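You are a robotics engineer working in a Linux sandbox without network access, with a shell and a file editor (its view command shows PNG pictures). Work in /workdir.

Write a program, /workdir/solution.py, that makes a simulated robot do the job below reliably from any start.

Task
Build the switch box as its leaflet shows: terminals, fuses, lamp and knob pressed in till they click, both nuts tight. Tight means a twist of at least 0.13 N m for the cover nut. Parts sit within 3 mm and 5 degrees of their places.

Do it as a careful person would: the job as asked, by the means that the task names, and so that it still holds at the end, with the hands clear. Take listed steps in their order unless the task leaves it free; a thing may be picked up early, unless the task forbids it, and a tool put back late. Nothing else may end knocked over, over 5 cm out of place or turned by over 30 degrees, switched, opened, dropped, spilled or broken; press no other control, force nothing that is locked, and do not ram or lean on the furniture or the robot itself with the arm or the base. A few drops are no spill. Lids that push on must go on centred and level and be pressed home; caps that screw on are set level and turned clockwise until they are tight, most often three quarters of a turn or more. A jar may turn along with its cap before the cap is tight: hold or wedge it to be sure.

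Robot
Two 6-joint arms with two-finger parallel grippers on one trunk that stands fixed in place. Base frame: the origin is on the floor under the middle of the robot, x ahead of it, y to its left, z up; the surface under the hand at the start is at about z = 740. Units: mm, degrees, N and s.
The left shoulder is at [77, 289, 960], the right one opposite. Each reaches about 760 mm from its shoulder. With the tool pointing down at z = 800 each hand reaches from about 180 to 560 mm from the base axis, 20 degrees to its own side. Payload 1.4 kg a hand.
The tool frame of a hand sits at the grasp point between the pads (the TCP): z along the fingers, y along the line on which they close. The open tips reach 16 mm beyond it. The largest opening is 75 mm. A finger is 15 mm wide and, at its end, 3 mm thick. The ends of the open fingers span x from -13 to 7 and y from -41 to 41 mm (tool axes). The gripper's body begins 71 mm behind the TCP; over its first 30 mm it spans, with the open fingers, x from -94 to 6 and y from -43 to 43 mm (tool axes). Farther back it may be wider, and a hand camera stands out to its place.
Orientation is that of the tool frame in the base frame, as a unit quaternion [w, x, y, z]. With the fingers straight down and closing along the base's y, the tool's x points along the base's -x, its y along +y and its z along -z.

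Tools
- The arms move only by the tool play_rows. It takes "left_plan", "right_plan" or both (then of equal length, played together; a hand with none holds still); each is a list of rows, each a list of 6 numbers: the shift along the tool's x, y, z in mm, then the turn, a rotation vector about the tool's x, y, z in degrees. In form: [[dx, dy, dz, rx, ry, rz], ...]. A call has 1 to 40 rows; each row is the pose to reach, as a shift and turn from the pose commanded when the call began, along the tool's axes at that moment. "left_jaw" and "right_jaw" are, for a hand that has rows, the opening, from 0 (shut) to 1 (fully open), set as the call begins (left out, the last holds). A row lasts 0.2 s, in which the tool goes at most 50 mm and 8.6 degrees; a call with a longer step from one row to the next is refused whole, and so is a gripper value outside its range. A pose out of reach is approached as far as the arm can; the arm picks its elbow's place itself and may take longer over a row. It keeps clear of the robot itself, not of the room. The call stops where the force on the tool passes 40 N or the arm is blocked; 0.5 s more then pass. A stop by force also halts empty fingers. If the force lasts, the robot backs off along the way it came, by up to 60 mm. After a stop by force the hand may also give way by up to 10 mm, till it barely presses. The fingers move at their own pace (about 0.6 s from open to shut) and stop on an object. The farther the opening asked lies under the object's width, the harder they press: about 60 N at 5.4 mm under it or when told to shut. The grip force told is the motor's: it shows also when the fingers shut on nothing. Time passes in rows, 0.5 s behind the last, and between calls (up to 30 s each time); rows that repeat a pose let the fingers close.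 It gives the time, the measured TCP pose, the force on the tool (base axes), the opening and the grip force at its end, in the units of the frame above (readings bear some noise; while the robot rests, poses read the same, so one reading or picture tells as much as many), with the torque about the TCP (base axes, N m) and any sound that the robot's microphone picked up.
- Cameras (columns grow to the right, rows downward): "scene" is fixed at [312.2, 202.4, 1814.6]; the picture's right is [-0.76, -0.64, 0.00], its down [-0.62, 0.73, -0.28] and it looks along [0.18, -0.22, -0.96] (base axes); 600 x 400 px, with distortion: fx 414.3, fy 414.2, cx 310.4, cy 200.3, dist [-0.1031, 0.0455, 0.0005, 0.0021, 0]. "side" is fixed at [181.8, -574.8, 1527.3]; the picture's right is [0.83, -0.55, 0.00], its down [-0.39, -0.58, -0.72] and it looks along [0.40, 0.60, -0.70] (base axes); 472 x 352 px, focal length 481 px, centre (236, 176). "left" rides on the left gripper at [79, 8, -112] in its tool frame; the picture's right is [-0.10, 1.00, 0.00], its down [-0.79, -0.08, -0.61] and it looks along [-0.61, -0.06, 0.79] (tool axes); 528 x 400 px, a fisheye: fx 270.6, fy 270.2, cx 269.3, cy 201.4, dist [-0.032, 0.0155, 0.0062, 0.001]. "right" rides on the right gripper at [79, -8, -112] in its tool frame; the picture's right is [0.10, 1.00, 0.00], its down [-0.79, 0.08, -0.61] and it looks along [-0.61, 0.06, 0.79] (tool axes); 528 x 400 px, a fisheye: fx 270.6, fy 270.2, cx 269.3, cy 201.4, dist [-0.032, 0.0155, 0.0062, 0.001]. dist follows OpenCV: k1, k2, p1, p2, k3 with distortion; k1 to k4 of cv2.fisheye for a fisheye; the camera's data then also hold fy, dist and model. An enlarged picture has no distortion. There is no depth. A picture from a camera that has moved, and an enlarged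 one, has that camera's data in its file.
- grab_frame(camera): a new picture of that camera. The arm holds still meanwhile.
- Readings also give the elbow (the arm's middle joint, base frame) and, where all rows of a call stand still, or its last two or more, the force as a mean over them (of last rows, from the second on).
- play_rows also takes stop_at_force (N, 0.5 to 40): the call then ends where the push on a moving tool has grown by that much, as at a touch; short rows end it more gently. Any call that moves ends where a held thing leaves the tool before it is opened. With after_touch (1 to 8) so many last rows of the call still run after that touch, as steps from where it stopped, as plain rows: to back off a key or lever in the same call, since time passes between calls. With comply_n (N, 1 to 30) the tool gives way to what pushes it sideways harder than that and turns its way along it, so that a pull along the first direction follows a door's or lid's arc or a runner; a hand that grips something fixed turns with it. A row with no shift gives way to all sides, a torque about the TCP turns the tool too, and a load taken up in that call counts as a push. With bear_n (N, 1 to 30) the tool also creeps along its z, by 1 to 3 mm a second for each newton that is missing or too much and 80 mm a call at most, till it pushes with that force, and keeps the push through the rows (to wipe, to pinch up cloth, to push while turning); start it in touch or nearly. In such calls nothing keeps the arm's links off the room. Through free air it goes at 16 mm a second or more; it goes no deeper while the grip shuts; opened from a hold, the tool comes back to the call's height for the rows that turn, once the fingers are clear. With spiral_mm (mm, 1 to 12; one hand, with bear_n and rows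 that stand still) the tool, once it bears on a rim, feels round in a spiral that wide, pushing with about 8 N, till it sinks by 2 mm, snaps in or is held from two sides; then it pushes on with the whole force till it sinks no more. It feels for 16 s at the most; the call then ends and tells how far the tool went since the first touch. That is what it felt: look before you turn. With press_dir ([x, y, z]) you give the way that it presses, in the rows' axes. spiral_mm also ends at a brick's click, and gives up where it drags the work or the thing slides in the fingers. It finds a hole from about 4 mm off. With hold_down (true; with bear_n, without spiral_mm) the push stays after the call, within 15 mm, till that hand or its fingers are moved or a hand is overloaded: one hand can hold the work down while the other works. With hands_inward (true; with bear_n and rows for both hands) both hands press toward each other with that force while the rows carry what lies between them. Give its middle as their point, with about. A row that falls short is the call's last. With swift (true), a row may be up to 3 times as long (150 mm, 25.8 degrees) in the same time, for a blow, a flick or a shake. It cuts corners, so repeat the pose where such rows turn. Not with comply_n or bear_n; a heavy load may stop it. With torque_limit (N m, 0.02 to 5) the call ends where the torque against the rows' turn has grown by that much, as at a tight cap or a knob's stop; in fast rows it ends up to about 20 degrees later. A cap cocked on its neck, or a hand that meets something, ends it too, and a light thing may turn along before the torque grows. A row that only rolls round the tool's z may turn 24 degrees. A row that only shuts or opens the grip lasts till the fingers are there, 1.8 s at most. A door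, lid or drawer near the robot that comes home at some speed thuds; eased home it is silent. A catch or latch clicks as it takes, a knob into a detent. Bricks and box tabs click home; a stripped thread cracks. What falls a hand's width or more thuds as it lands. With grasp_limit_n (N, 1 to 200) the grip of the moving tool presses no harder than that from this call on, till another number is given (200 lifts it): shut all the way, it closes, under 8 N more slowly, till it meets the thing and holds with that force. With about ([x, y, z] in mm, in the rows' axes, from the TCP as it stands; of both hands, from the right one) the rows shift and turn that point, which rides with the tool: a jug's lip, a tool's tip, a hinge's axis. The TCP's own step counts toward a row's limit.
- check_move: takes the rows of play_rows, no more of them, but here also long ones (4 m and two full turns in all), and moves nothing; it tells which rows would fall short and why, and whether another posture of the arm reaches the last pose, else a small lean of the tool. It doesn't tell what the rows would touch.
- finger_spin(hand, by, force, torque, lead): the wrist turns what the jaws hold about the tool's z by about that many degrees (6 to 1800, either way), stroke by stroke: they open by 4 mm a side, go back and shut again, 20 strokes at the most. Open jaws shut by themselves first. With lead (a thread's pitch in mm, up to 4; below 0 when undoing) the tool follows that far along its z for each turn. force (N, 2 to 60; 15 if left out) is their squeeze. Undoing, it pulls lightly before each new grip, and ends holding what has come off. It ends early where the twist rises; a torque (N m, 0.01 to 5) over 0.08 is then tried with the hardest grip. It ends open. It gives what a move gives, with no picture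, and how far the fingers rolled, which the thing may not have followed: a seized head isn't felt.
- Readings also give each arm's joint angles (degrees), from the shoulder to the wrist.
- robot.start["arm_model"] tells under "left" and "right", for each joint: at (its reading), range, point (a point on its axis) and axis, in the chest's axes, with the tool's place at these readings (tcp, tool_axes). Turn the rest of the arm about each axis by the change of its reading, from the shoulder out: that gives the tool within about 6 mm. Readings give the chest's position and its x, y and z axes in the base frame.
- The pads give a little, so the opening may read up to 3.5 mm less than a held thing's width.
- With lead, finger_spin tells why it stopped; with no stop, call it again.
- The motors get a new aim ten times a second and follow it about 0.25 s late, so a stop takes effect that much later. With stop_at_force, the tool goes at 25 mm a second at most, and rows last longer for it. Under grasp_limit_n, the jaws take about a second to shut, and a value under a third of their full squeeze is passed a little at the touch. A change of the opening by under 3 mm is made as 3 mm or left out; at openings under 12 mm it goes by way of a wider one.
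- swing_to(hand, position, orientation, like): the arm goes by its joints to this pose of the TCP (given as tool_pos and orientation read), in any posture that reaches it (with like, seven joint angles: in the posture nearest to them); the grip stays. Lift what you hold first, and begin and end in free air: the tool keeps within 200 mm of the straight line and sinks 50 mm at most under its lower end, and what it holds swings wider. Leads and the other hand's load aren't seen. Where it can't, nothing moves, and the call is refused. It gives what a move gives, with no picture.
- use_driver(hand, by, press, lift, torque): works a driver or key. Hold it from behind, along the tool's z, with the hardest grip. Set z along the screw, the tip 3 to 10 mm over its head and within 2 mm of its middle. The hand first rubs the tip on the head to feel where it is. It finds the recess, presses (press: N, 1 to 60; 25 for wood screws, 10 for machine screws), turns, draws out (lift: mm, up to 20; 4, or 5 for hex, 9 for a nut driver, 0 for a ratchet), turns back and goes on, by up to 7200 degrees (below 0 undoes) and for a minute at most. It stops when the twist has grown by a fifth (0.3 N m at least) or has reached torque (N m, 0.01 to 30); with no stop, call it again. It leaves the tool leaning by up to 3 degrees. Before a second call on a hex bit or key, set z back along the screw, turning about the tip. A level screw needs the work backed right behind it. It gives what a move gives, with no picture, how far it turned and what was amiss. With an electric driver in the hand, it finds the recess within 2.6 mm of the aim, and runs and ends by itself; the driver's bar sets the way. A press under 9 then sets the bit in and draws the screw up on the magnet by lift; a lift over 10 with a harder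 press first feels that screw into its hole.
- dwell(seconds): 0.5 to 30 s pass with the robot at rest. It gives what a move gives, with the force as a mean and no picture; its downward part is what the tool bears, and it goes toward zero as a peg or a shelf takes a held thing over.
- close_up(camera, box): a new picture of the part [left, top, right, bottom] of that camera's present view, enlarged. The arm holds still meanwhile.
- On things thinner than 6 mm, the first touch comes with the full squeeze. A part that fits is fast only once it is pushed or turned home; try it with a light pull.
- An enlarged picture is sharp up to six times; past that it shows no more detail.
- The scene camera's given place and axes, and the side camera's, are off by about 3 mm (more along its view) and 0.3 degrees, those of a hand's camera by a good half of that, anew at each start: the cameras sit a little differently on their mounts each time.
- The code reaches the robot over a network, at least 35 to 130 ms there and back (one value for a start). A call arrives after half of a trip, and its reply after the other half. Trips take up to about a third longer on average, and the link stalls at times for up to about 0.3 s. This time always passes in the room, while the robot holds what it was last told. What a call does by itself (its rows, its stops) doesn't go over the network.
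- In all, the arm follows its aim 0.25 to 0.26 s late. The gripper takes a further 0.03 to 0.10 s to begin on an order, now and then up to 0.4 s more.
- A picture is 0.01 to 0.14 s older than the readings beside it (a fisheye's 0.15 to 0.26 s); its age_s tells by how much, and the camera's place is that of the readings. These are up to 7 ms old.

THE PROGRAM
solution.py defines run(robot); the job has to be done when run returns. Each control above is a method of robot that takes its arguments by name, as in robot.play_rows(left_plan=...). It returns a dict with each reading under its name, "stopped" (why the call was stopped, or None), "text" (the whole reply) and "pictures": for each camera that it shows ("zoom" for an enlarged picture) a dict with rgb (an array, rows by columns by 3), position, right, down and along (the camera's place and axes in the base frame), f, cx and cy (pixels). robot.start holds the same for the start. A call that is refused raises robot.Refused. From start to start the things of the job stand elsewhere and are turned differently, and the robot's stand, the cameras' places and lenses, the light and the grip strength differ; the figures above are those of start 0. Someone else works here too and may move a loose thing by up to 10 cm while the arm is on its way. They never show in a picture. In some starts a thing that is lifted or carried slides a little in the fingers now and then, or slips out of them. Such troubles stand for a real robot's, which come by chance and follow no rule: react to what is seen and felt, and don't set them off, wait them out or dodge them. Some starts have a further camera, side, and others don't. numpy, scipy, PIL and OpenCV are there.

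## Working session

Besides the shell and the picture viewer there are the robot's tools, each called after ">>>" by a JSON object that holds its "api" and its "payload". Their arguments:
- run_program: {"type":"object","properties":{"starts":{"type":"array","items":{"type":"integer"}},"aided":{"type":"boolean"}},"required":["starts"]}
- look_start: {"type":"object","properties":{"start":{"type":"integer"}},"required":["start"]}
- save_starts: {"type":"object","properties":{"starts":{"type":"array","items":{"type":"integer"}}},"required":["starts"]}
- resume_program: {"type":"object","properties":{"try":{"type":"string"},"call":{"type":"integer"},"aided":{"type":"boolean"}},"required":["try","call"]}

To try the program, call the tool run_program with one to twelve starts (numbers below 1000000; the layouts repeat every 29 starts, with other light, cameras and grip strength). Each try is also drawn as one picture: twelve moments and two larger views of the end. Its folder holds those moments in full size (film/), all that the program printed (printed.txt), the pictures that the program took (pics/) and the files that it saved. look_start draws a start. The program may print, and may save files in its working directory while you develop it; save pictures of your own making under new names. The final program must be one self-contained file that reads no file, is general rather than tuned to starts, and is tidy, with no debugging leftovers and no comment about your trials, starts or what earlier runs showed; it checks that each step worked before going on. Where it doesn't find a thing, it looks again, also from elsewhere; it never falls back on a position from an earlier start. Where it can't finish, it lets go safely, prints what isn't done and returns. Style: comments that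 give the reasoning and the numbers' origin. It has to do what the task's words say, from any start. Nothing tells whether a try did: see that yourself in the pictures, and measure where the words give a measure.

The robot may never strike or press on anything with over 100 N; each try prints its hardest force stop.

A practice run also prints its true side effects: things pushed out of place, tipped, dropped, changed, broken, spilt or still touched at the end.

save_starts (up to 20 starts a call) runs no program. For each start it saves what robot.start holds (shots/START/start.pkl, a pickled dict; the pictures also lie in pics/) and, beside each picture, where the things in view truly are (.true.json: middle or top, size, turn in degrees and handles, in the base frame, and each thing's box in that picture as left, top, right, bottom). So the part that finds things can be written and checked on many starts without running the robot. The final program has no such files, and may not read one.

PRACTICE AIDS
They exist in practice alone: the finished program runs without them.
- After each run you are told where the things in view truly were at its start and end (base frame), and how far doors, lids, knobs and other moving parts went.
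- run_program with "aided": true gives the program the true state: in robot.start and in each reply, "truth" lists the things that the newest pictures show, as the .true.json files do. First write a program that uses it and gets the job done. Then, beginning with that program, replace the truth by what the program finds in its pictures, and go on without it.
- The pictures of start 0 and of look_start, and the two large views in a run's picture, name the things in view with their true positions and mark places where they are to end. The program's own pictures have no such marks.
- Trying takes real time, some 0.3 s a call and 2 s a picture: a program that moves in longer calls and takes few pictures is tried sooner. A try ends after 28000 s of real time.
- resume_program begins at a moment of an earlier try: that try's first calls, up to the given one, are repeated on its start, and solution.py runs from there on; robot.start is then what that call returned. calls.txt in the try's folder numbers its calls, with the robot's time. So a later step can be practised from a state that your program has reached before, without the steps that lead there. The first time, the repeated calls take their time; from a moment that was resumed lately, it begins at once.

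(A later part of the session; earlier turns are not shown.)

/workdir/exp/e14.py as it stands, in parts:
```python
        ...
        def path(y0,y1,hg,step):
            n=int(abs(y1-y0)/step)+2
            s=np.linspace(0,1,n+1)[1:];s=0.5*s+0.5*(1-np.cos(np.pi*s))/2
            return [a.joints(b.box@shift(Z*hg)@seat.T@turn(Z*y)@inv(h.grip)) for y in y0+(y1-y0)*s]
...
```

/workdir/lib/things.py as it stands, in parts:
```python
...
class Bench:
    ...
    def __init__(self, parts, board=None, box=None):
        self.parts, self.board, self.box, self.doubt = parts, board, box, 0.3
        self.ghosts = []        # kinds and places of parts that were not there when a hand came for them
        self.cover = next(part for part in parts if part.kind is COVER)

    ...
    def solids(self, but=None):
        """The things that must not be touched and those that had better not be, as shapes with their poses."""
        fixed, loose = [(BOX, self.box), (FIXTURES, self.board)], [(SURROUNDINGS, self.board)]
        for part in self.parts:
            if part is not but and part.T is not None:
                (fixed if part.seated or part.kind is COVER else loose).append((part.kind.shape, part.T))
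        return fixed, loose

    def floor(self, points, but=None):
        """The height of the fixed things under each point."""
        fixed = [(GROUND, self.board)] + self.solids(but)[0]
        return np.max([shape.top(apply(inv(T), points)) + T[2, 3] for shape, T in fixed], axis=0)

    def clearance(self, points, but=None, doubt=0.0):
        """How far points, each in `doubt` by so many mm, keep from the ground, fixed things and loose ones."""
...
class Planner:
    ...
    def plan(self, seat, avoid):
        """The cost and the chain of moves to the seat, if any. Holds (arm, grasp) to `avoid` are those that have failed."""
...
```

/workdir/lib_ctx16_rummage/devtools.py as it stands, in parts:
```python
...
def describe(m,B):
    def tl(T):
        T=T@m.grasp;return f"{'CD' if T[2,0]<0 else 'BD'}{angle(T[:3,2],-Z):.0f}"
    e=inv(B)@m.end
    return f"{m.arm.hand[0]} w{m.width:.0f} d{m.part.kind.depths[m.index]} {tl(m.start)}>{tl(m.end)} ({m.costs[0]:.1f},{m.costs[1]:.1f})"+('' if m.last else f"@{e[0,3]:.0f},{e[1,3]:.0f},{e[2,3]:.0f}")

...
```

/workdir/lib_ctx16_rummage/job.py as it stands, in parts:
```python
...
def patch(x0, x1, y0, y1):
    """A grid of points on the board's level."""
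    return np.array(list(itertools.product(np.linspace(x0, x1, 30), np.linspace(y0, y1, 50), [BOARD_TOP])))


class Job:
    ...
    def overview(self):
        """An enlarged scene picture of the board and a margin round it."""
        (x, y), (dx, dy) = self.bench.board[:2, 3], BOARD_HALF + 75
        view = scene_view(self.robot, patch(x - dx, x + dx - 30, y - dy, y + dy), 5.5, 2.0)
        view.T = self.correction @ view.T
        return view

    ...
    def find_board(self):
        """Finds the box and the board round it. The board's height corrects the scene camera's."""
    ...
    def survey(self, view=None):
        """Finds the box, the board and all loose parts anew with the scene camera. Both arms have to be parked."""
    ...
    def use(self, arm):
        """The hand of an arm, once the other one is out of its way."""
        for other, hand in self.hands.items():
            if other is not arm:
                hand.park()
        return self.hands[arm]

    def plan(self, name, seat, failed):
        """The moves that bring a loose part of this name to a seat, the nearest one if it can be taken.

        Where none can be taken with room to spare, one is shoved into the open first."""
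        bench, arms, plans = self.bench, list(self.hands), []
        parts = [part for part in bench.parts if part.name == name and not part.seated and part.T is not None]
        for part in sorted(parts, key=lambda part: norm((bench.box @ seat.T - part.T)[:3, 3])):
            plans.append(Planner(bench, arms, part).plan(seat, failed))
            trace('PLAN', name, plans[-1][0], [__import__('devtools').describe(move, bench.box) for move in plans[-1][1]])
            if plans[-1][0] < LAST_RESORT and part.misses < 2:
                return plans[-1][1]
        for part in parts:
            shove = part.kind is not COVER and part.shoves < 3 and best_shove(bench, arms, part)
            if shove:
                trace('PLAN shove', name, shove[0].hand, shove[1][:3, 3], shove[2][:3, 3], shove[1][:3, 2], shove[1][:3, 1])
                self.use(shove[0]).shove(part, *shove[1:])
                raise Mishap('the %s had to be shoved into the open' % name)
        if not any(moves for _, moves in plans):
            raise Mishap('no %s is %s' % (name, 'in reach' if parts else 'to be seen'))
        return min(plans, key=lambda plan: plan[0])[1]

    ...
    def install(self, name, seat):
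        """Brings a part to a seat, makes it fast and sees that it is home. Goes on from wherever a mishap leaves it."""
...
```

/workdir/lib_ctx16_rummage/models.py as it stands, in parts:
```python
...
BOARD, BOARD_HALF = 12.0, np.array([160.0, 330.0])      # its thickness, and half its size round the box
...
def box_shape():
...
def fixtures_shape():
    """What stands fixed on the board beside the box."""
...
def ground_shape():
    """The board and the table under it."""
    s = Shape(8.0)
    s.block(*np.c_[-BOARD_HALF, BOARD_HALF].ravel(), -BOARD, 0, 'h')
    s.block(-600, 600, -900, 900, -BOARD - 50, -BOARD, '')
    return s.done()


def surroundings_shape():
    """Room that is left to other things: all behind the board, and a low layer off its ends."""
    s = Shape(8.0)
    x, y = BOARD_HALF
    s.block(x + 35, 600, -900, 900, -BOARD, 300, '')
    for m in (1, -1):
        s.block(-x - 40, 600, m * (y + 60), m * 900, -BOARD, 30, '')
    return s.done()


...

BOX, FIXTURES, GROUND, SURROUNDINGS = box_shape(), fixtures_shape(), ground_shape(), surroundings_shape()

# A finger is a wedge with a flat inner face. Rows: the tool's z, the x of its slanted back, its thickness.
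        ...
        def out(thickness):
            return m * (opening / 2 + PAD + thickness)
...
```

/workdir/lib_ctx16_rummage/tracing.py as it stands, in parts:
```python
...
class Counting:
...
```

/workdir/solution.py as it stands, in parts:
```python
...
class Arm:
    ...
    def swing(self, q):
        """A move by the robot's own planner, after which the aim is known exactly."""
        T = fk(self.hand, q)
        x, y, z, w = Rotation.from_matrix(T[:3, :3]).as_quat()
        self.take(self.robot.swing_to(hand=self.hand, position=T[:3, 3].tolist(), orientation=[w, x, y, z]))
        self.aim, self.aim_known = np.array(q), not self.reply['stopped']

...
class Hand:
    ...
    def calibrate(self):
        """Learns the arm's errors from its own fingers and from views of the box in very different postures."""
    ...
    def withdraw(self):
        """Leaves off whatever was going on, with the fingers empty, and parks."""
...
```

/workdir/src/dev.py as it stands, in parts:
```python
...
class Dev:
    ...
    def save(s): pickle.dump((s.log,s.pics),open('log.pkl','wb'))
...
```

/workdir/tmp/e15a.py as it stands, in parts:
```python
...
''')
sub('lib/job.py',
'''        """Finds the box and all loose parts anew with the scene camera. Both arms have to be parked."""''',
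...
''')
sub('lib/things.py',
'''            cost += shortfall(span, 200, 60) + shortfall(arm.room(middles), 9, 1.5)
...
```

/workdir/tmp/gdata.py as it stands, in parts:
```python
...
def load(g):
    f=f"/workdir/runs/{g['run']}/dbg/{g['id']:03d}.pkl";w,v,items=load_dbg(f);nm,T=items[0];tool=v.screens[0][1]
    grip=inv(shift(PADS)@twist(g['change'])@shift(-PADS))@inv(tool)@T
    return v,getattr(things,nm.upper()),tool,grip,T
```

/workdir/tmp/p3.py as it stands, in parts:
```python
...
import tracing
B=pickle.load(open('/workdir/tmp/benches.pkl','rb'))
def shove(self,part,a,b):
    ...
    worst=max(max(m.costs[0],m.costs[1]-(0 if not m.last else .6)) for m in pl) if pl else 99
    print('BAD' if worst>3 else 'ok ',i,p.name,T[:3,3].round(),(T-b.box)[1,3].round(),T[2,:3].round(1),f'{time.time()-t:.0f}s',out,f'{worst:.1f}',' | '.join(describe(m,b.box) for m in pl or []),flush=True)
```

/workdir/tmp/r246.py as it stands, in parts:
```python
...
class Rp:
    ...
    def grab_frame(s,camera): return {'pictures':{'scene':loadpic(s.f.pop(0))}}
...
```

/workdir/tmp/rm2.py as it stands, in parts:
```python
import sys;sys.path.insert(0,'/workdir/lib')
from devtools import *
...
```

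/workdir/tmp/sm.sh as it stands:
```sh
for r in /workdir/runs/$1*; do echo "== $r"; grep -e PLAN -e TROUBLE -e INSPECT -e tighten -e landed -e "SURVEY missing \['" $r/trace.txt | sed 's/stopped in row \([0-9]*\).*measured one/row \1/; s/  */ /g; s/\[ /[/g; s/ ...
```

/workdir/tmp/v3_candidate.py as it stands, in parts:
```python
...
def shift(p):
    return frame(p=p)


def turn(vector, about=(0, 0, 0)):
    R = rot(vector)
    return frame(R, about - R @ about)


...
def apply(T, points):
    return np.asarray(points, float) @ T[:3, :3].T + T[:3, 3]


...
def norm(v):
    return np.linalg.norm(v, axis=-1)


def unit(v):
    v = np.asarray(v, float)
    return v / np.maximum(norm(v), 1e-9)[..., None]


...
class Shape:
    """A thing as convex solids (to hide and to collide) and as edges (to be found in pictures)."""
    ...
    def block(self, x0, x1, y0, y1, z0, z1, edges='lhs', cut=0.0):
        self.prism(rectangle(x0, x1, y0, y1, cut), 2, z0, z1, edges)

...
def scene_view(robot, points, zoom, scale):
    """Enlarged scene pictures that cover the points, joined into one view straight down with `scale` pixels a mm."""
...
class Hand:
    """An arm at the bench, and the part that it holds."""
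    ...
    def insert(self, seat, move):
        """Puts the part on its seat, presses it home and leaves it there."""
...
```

```bash
cd /workdir && cp -r lib lib_ctx17 && cat tmp/edit1.py && grep -n "SURROUNDINGS\|surroundings" lib/*.py && python3 - <<'E'
import re
def sub(f,a,b):
    s=open(f).read();assert s.count(a)==1,(f,a,s.count(a));open(f,'w').write(s.replace(a,b))
sub('lib/models.py','''def surroundings_shape():
    """Room that is left to other things: all behind the board, and a low layer off its ends."""
    s = Shape(8.0)
    x, y = BOARD_HALF
    s.block(x + 35, 600, -900, 900, -BOARD, 300, '')
    for m in (1, -1):
''','''def surroundings_shape(ends):
    """Room that is left to other things: all behind the board, and a low layer off these ends (1: left, -1: right)."""
    s = Shape(8.0)
    x, y = BOARD_HALF
    s.block(x + 35, 600, -900, 900, -BOARD, 300, '')
    for m in ends:
''')
sub('lib/models.py','BOX, FIXTURES, GROUND, SURROUNDINGS = box_shape(), fixtures_shape(), ground_shape(), surroundings_shape()\n',
'''BOX, FIXTURES, GROUND = box_shape(), fixtures_shape(), ground_shape()
SURROUNDINGS, BEHIND_BOARD = surroundings_shape((1, -1)), surroundings_shape(())
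''')
sub('lib/things.py','''        fixed, loose = [(BOX, self.box), (FIXTURES, self.board)], [(SURROUNDINGS, self.board)]
''','''        # Where a part has come to lie well off the board's end, the table is evidently free.
        strayed = but is not None and but.T is not None and abs((but.T - self.board)[:3, 3] @ self.board[:3, 1]) > BOARD_HALF[1] + 45
        fixed, loose = [(BOX, self.box), (FIXTURES, self.board)], [(BEHIND_BOARD if strayed else SURROUNDINGS, self.board)]
''')
sub('lib/job.py','''        """An enlarged scene picture of the board and a margin round it."""
        (x, y), (dx, dy) = self.bench.board[:2, 3], BOARD_HALF + 75
        view = scene_view(self.robot, patch(x - dx, x + dx - 30, y - dy, y + dy), 5.5, 2.0)
''','''        """An enlarged scene picture of the board, from the table's edge on. A part may be moved 100 mm off its ends."""
        (x, y), (dx, dy) = self.bench.board[:2, 3], BOARD_HALF
        view = scene_view(self.robot, patch(x - dx - 85, x + dx + 55, y - dy - 140, y + dy + 140), 5.5, 2.0)
''')
sub('lib/job.py','''        if not any(moves for _, moves in plans):
            raise''','''        if not any(moves for _, moves in plans):
            bench.ghosts += [(part.kind, part.T[:3, 3]) for part in parts]      # the hands' cameras are to see if it is so
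            raise''')
sub('lib/things.py','''        self.ghosts = []        # kinds and places of parts that were not there when a hand came for them
''','''        self.ghosts = []        # kinds and places of parts that the scene camera is not to be believed about
''')
E
cat > tmp/p4.py <<'E'
"""Plans one part from random places off the board: p4.py seed count"""
import sys,time;sys.path.insert(0,'/workdir/lib')
from devtools import *
from job import *
import tracing
B=pickle.load(open('/workdir/tmp/benches.pkl','rb'))
def shove(self,part,a,b):
    d=(b-a)[:3,3];part.shoves+=1;part.T=shift(unit(d)*(norm(d)-45))@part.T
Hand.shove=shove;Hand.park=lambda s:0
class R(FakeRobot): Refused=KeyError
rng=np.random.default_rng(int(sys.argv[1]))
it=0
while it<int(sys.argv[2]):
    i=int(rng.choice([k for k in B if k<29]));j=Job(R(i));b=j.bench
    b.board,b.box,ps=B[i];ps=list(ps)
    for p in b.parts:
        k=[n for n,(name,T) in enumerate(ps) if name==p.name][0];p.T=ps.pop(k)[1]
    n=int(rng.choice([0,1,2,3,4,5,6,8,9,10]))
    for p,seat in j.steps[:n]: p.T=b.box@seat.T;p.seated=True
    p,seat=j.steps[n]
    for q in b.parts:
        if q is not p and q.name==p.name and not q.seated: q.name='other'
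    T0=p.T
    for _ in range(20):
        a=rng.uniform(0,360);r=rng.uniform(30,100)
        xy=T0[:2,3]+r*np.array([np.cos(np.radians(a)),np.sin(np.radians(a))])
        l=xy-b.board[:2,3]
        if not (abs(l[1])>345 or l[0]>150 or l[0]<-205) or xy[0]<300 or l[0]>195 or (l[1]>375 and l[0]>-190): continue
        T=shift((*xy,0))@turn(Z*rng.uniform(0,360))@p.kind.lies[0]
        f=b.floor(apply(T,p.kind.shape.skin),p)
        T=shift(Z*f.max())@T;p.T=T
        if np.ptp(f)<.5 and f.max()<754 and b.clearance(apply(T,p.kind.shape.skin),p)[1]>8 and all(norm((q.T-T)[:2,3])>35 for q in b.parts if q is not p): break
    else: continue
    it+=1;t=time.time();out=[];pl=None
    for _ in range(5):
        try: pl=j.plan(p.name,seat,[]);break
        except Mishap as e:
            out.append(str(e).replace(p.name,'').replace('had to be shoved into the open','shove'))
            if 'reach' in str(e): break
    worst=max(max(m.costs[0],m.costs[1]-(0 if not m.last else .6)) for m in pl) if pl else 99
    print('BAD' if worst>3 else 'ok ',i,p.name,T[:3,3].round(),(T-b.box)[:2,3].round(),f'{time.time()-t:.0f}s',out,f'{worst:.1f}',' | '.join(describe(m,b.box) for m in pl or []),flush=True)
E
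nproc; for s in 1 2 3 4; do (OMP_NUM_THREADS=1 OPENBLAS_NUM_THREADS=1 timeout 540 python3 tmp/p4.py $s 45 > tmp/p4_$s.txt 2>&1 &) ; done; sleep 500; cat tmp/p4_?.txt | cut -c1-3 | sort | uniq -c; grep -h -v "^ok" tmp/p4_?.txt | cut -c1-190
```

```text
def sub(path,*pairs):
    s=open(path).read()
    for a,b in zip(pairs[::2],pairs[1::2]):
        assert s.count(a)==1,(path,s.count(a),a)
        s=s.replace(a,b)
    open(path,'w').write(s)
def cut(path,start,end,new):
    s=open(path).read();assert s.count(start)==1,(start,s.count(start));a=s.index(start);b=s.index(end,a) if end else len(s)
    open(path,'w').write(s[:a]+new+s[b:])
lib/models.py:81:def surroundings_shape():
lib/models.py:170:BOX, FIXTURES, GROUND, SURROUNDINGS = box_shape(), fixtures_shape(), ground_shape(), surroundings_shape()
lib/things.py:116:        fixed, loose = [(BOX, self.box), (FIXTURES, self.board)], [(SURROUNDINGS, self.board)]
2
     39 BAD
    141 ok 
BAD 17 cable grommet [691.  80. 753.] [169.  59.] 6s ['no  is in reach'] 99.0 
BAD 25 grey terminal [ 708. -420.  747.] [ 183. -335.] 6s ['the  shove', 'the  shove', 'the  shove', 'no  is in reach'] 99.0 
BAD 25 fuse carrier [ 704. -272.  749.] [ 179. -187.] 5s ['the  shove', 'the  shove', 'the  shove', 'no  is in reach'] 99.0 
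BAD 17 grey terminal [ 639. -351.  747.] [ 117. -372.] 31s ['the  shove', 'the  shove', 'the  shove'] 24.7 r w22 d1.5 CD30>CD30 (24.7,0.0)@-130,-90,7 | l w40 d1.5 BD35>CD55 (0.0,0.0)@-130,-9
BAD 24 fuse carrier [ 707. -230.  749.] [ 193. -196.] 12s ['no  is in reach'] 99.0 
BAD 21 cable grommet [713.  82. 753.] [193.  14.] 4s ['no  is in reach'] 99.0 
BAD 27 grey terminal [ 703. -155.  747.] [ 183. -225.] 6s ['the  shove', 'the  shove', 'the  shove', 'no  is in reach'] 99.0 
BAD 16 grey terminal [ 687. -231.  747.] [ 167. -352.] 7s ['no  is in reach'] 99.0 
BAD 25 fuse carrier [ 707. -278.  749.] [ 181. -193.] 7s ['the  shove', 'the  shove', 'the  shove', 'no  is in reach'] 99.0 
BAD 5 grey terminal [ 706. -226.  747.] [ 184. -192.] 6s ['the  shove', 'the  shove', 'the  shove', 'no  is in reach'] 99.0 
BAD 10 grey terminal [ 708. -154.  747.] [ 186. -274.] 7s ['the  shove', 'the  shove', 'the  shove', 'no  is in reach'] 99.0 
BAD 7 grey terminal [ 713. -301.  747.] [ 189. -274.] 11s ['the  shove', 'the  shove', 'the  shove', 'no  is in reach'] 99.0 
BAD 8 grey terminal [ 699. -252.  747.] [ 181. -278.] 10s ['the  shove', 'the  shove', 'the  shove', 'no  is in reach'] 99.0 
BAD 5 grey terminal [ 707. -283.  747.] [ 185. -249.] 4s ['the  shove', 'the  shove', 'the  shove', 'no  is in reach'] 99.0 
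BAD 1 grey terminal [ 704. -212.  747.] [ 183. -231.] 7s ['the  shove', 'the  shove', 'the  shove', 'no  is in reach'] 99.0 
BAD 1 grey terminal [ 706. -150.  747.] [ 185. -169.] 4s ['the  shove', 'the  shove', 'the  shove', 'no  is in reach'] 99.0 
BAD 13 grey terminal [ 701. -244.  747.] [ 180. -316.] 12s ['the  shove', 'the  shove', 'the  shove', 'no  is in reach'] 99.0 
BAD 10 grey terminal [715. -49. 747.] [ 192. -169.] 4s ['no  is in reach'] 99.0 
BAD 0 grey terminal [ 687. -334.  747.] [ 172. -405.] 12s ['no  is in reach'] 99.0 
BAD 10 grey terminal [710. -59. 747.] [ 188. -179.] 6s ['no  is in reach'] 99.0 
BAD 12 cable grommet [ 694. -161.  753.] [173. -74.] 6s ['the  shove', 'the  shove', 'the  shove', 'no  is in reach'] 99.0 
BAD 21 cable grommet [713.  -8. 753.] [193. -76.] 3s ['no  is in reach'] 99.0 
BAD 25 cable grommet [708.   2. 753.] [183.  86.] 2s ['no  is in reach'] 99.0 
BAD 12 cable grommet [ 705. -119.  753.] [184. -32.] 11s ['the  shove', 'the  shove', 'the  shove', 'no  is in reach'] 99.0 
BAD 24 grey terminal [ 698. -315.  747.] [ 184. -281.] 6s ['the  shove', 'the  shove', 'the  shove', 'no  is in reach'] 99.0 
BAD 21 blue terminal [ 707. -132.  747.] [ 187. -200.] 8s ['no  is in reach'] 99.0 
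BAD 17 cable grommet [706.  99. 753.] [184.  78.] 11s ['the  shove', 'the  shove', 'the  shove'] 36.7 l w28 d1.5 CD45>CD45 (36.7,0.0)@-130,-90,13 | l w13 d10.0 CD15>CD15 (0.0,0.0)
BAD 21 blue terminal [ 707. -182.  747.] [ 187. -250.] 9s ['no  is in reach'] 99.0 
BAD 22 cable grommet [706. 163. 753.] [180.  46.] 11s ['the  shove', 'the  shove', 'the  shove'] 28.8 l w28 d1.5 CD45>CD45 (28.8,0.0)@-130,-150,13 | l w13 d10.0 CD20>CD20 (0.0,0.0)
BAD 10 grey terminal [712. -77. 747.] [ 190. -197.] 6s ['no  is in reach'] 99.0 
BAD 1 grey terminal [ 714. -237.  747.] [ 194. -256.] 10s ['no  is in reach'] 99.0 
BAD 5 grey terminal [ 716. -361.  747.] [ 194. -328.] 9s ['no  is in reach'] 99.0 
BAD 14 cable grommet [704.  70. 753.] [181. -48.] 3s ['the  shove', 'the  shove', 'the  shove'] 34.2 l w28 d1.5 CD45>CD45 (34.2,0.0)@-130,-91,13 | l w13 d10.0 CD15>CD15 (0.0,0.0)
BAD 28 grey terminal [ 708. -152.  747.] [ 188. -170.] 6s ['no  is in reach'] 99.0 
BAD 12 cable grommet [695. -86. 753.] [174.   1.] 5s ['the  shove', 'the  shove', 'the  shove', 'no  is in reach'] 99.0 
BAD 18 grey terminal [ 716. -183.  747.] [ 193. -306.] 10s ['no  is in reach'] 99.0 
BAD 0 fluted knob [ 696. -142.  748.] [ 181. -214.] 15s ['the  shove', 'the  shove', 'the  shove'] 33.3 r w27 d1.5 CD45>CD45 (33.3,0.3)
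BAD 8 cable grommet [699. 145. 753.] [182. 119.] 5s ['the  shove', 'the  shove', 'the  shove'] 22.9 l w13 d1.5 CD55>CD55 (22.9,0.0)@-131,-69,13 | l w13 d10.0 CD15>CD15 (0.0,0.0)
BAD 17 cable grommet [706. 138. 753.] [184. 117.] 7s ['the  shove', 'the  shove', 'the  shove', 'no  is in reach'] 99.0 
```

```bash
cd /workdir && python3 - <<'E'
import sys;sys.path.insert(0,'tmp')
from edit1 import sub
sub('lib/job.py','''        """An enlarged scene picture of the board, from the table's edge on. A part may be moved 100 mm off its ends."""''',
'''        """An enlarged scene picture of the board and a margin, wide at its ends: a part may be moved by 100 mm."""''',
'patch(x - dx - 85, x + dx + 55, y - dy - 140, y + dy + 140)','patch(x - dx - 75, x + dx + 45, y - dy - 140, y + dy + 140)')
E
python3 build.py && cp solution.py good/v4.py && diff good/v3.py good/v4.py
```

```text
2428 lines
405,406c405,406
< def surroundings_shape():
<     """Room that is left to other things: all behind the board, and a low layer off its ends."""
---
> def surroundings_shape(ends):
>     """Room that is left to other things: all behind the board, and a low layer off these ends (1: left, -1: right)."""
410c410
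<     for m in (1, -1):
---
>     for m in ends:
494c494,495
< BOX, FIXTURES, GROUND, SURROUNDINGS = box_shape(), fixtures_shape(), ground_shape(), surroundings_shape()
---
> BOX, FIXTURES, GROUND = box_shape(), fixtures_shape(), ground_shape()
> SURROUNDINGS, BEHIND_BOARD = surroundings_shape((1, -1)), surroundings_shape(())
1124c1125
<         self.ghosts = []        # kinds and places of parts that were not there when a hand came for them
---
>         self.ghosts = []        # kinds and places of parts that the scene camera is not to be believed about
1147c1148,1150
<         fixed, loose = [(BOX, self.box), (FIXTURES, self.board)], [(SURROUNDINGS, self.board)]
---
>         # Where a part has come to lie well off the board's end, the table is evidently free.
>         strayed = but is not None and but.T is not None and abs((but.T - self.board)[:3, 3] @ self.board[:3, 1]) > BOARD_HALF[1] + 45
>         fixed, loose = [(BOX, self.box), (FIXTURES, self.board)], [(BEHIND_BOARD if strayed else SURROUNDINGS, self.board)]
2247,2249c2250,2252
<         """An enlarged scene picture of the board and a margin round it."""
<         (x, y), (dx, dy) = self.bench.board[:2, 3], BOARD_HALF + 75
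<         view = scene_view(self.robot, patch(x - dx, x + dx - 30, y - dy, y + dy), 5.5, 2.0)
---
>         """An enlarged scene picture of the board and a margin, wide at its ends: a part may be moved by 100 mm."""
>         (x, y), (dx, dy) = self.bench.board[:2, 3], BOARD_HALF
>         view = scene_view(self.robot, patch(x - dx - 75, x + dx + 45, y - dy - 140, y + dy + 140), 5.5, 2.0)
2335a2339
>             bench.ghosts += [(part.kind, part.T[:3, 3]) for part in parts]      # the hands' cameras are to see if it is so
```

>>> {"api": "run_program", "payload": {"starts": [246]}}

```text
start 246: the program ran to its end; ended at 1285 s after 651 calls; force stops 0; side effects: none; picture: runs/054_start246/film.png
truly, at the start (base frame, mm): cable grommet middle [503.0, 244.0, 765.0], turned -134.0 degrees; cable grommet middle [628.0, 103.0, 765.0], turned 74.0 degrees; cover panel middle [606.0, 345.0, 776.0], turned -90.0 degrees; grey terminal middle [356.0, -196.0, 757.0], turned -180.0 degrees; blue terminal middle [409.0, -110.0, 759.0], turned -42.0 degrees; green terminal middle [335.0, -20.0, 747.0], turned 24.0 degrees; fuse carrier middle [556.0, -55.0, 768.0], turned -90.0 degrees; cover nut middle [462.0, 432.0, 759.0], turned 172.0 degrees; fuse carrier middle [619.0, -115.0, 761.0], turned 162.0 degrees; cover nut middle [436.0, -38.0, 759.0], turned 100.0 degrees; pilot lamp middle [556.0, -175.0, 768.0], turned 90.0 degrees; fluted knob middle [461.0, -86.0, 760.0], turned 12.0 degrees; switch box middle [521.0, 120.0, 781.0], turned -90.0 degrees; assembly board middle [521.0, 120.0, 752.0], turned -90.0 degrees
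truly, at the end (base frame, mm): cable grommet middle [490.0, 209.0, 781.0], turned -88.0 degrees; cable grommet middle [496.0, 29.0, 781.0], turned 92.0 degrees; cover panel middle [523.0, 120.0, 806.0], turned -88.0 degrees; grey terminal middle [538.0, 170.0, 771.0], turned -88.0 degrees; blue terminal middle [538.0, 153.0, 771.0], turned 93.0 degrees; green terminal middle [539.0, 136.0, 771.0], turned -88.0 degrees; fuse carrier middle [539.0, 104.0, 774.0], turned -88.0 degrees; cover nut middle [521.0, 196.0, 803.0], turned -134.0 degrees; fuse carrier middle [541.0, 74.0, 774.0], turned -88.0 degrees; cover nut middle [526.0, 44.0, 803.0], turned 34.0 degrees; pilot lamp middle [488.0, 79.0, 796.0], turned 61.0 degrees; fluted knob middle [486.0, 158.0, 804.0], turned 150.0 degrees; ear defenders middle [100.0, -750.0, 1001.0], turned 170.0 degrees; safety goggles middle [-100.0, -650.0, 997.0], turned -170.0 degrees; top tool cabinet drawer middle [-100.0, -617.0, 872.0], slid to 0.0 (shut 0.0, open 375.0); second tool cabinet drawer middle [-100.0, -617.0, 779.0], slid to 0.0 (shut 0.0, open 375.0)
truly, parts that move: top tool cabinet drawer slides from 0 (shut) to 375 (open) mm: 0 at the start, 0 to 0 on the way, 0 at the end; second tool cabinet drawer slides from 0 (shut) to 375 (open) mm: 0 at the start, 0 to 0 on the way, 0 at the end
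The switch box is built.
```

```bash
cd /workdir && rm -rf snap && cp -r lib snap && cat > exp/e246.py <<'E'
import sys;sys.path.insert(0,'/workdir/snap')
import job,numpy as np
from tracing import *
def run(robot):
    r=Counting(robot);pics={}
    for c in ('scene','left','right'):
        reply=robot.grab_frame(camera=c);pics.update(reply['pictures'])
    r.start=dict(robot.start,**{k:v for k,v in reply.items() if k!='pictures'});r.start['pictures']=pics
    j=job.Job(r);b=j.bench
    for arm,hand in j.hands.items(): arm.swing(hand.parked)
    view=j.find_board()
    for p,seat in j.steps[:2]: p.T=b.box@seat.T;p.seated=p.done=p.fast=True
    j.survey(view)
    for hand in j.hands.values(): j.use(hand.arm).calibrate()
    p,seat=j.steps[2];print(p.T[:3,3]);print(j.install(p.name,seat))
    for hand in j.hands.values(): hand.withdraw()
E
cp exp/e246.py solution.py
```

```text
(no output)
```

>>> {"api": "resume_program", "payload": {"try": "053_start246", "call": 155}}

```text
start 246: the program ran to its end; ended at 520 s after 96 calls; force stops 0; side effects: none; picture: runs/055_start246/film.png
truly, at the start (base frame, mm): cable grommet middle [503.0, 244.0, 765.0], turned -134.0 degrees; cable grommet middle [628.0, 103.0, 765.0], turned 74.0 degrees; cover panel middle [606.0, 345.0, 776.0], turned -90.0 degrees; grey terminal middle [356.0, -196.0, 757.0], turned -180.0 degrees; blue terminal middle [409.0, -110.0, 759.0], turned -42.0 degrees; green terminal middle [335.0, -20.0, 747.0], turned 24.0 degrees; fuse carrier middle [556.0, -55.0, 768.0], turned -90.0 degrees; cover nut middle [462.0, 432.0, 759.0], turned 172.0 degrees; fuse carrier middle [619.0, -115.0, 761.0], turned 162.0 degrees; cover nut middle [436.0, -38.0, 759.0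], turned 100.0 degrees; pilot lamp middle [556.0, -175.0, 768.0], turned 90.0 degrees; fluted knob middle [461.0, -86.0, 760.0], turned 12.0 degrees; switch box middle [521.0, 120.0, 781.0], turned -90.0 degrees; assembly board middle [521.0, 120.0, 752.0], turned -90.0 degrees
truly, at the end (base frame, mm): cable grommet middle [503.0, 244.0, 765.0], turned -134.0 degrees; cable grommet middle [628.0, 103.0, 765.0], turned 74.0 degrees; cover panel middle [606.0, 345.0, 776.0], turned -90.0 degrees; grey terminal middle [537.0, 170.0, 771.0], turned -91.0 degrees; blue terminal middle [537.0, 153.0, 771.0], turned 90.0 degrees; green terminal middle [537.0, 136.0, 771.0], turned -90.0 degrees; fuse carrier middle [556.0, -55.0, 768.0], turned -90.0 degrees; cover nut middle [462.0, 432.0, 759.0], turned 172.0 degrees; fuse carrier middle [619.0, -116.0, 761.0], turned 162.0 degrees; cover nut middle [436.0, -38.0, 759.0], turned 100.0 degrees; pilot lamp middle [556.0, -175.0, 768.0], turned 90.0 degrees; fluted knob middle [461.0, -86.0, 760.0], turned 12.0 degrees; ear defenders middle [100.0, -750.0, 1001.0], turned 170.0 degrees; safety goggles middle [-100.0, -650.0, 997.0], turned -170.0 degrees; top tool cabinet drawer middle [-100.0, -617.0, 872.0], slid to 0.0 (shut 0.0, open 375.0); second tool cabinet drawer middle [-100.0, -617.0, 779.0], slid to 0.0 (shut 0.0, open 375.0)
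truly, parts that move: top tool cabinet drawer slides from 0 (shut) to 375 (open) mm: 0 at the start, 0 to 0 on the way, 0 at the end; second tool cabinet drawer slides from 0 (shut) to 375 (open) mm: 0 at the start, 0 to 0 on the way, 0 at the end
[ 330.6  -286.59  747.  ]
True
```

```bash
cd /workdir && cp good/v4.py solution.py && ls runs | tail -2 && bash tmp/sm.sh 055 && python3 - <<'E'
import glob
from PIL import Image
f=sorted(glob.glob('/workdir/runs/055*/dbg/001.jpg'))[0];im=Image.open(f);im.thumbnail((1500,800));im.save('/workdir/tmp/m.png')
E
```

```text
054_start246
055_start246
== /workdir/runs/055_start246
47 PLAN grey terminal 2.77 ['r w40 d1.5 BD35>CD55 (0.0,0.0)@-130,-90,14', 'l w40 d4.0 CD20>CD20 (0.0,0.3)'] 
82 landed [0. 0. 0.] [1.18 -0.03 -5.29 0.16 -0.5 1.02]
90 INSPECT grey terminal [-0.13 0.01 -1.11 0.17 -0.32 -0.65] 0.41 
```

View /workdir/tmp/m.png

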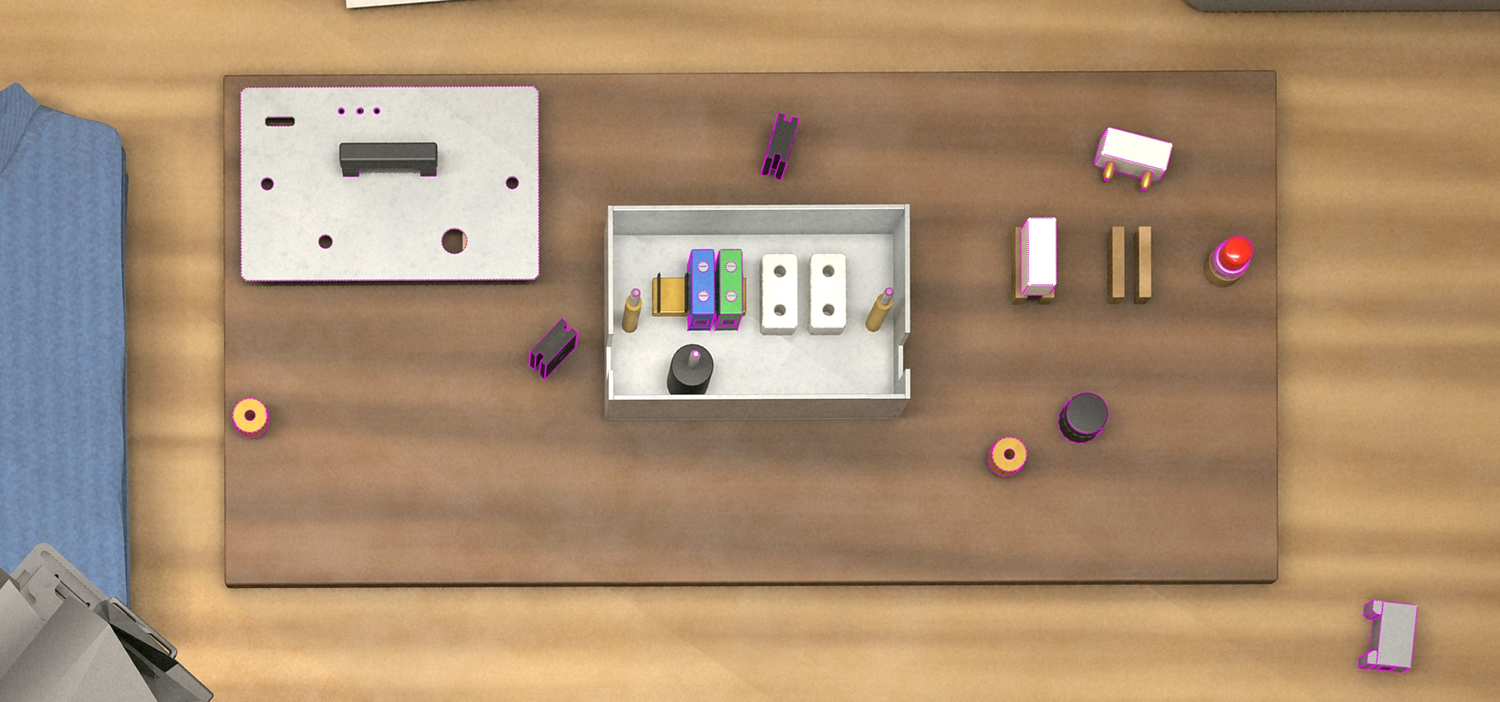

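```bash
cd /workdir && cmp solution.py good/v4.py
```

```text
(no output)
```

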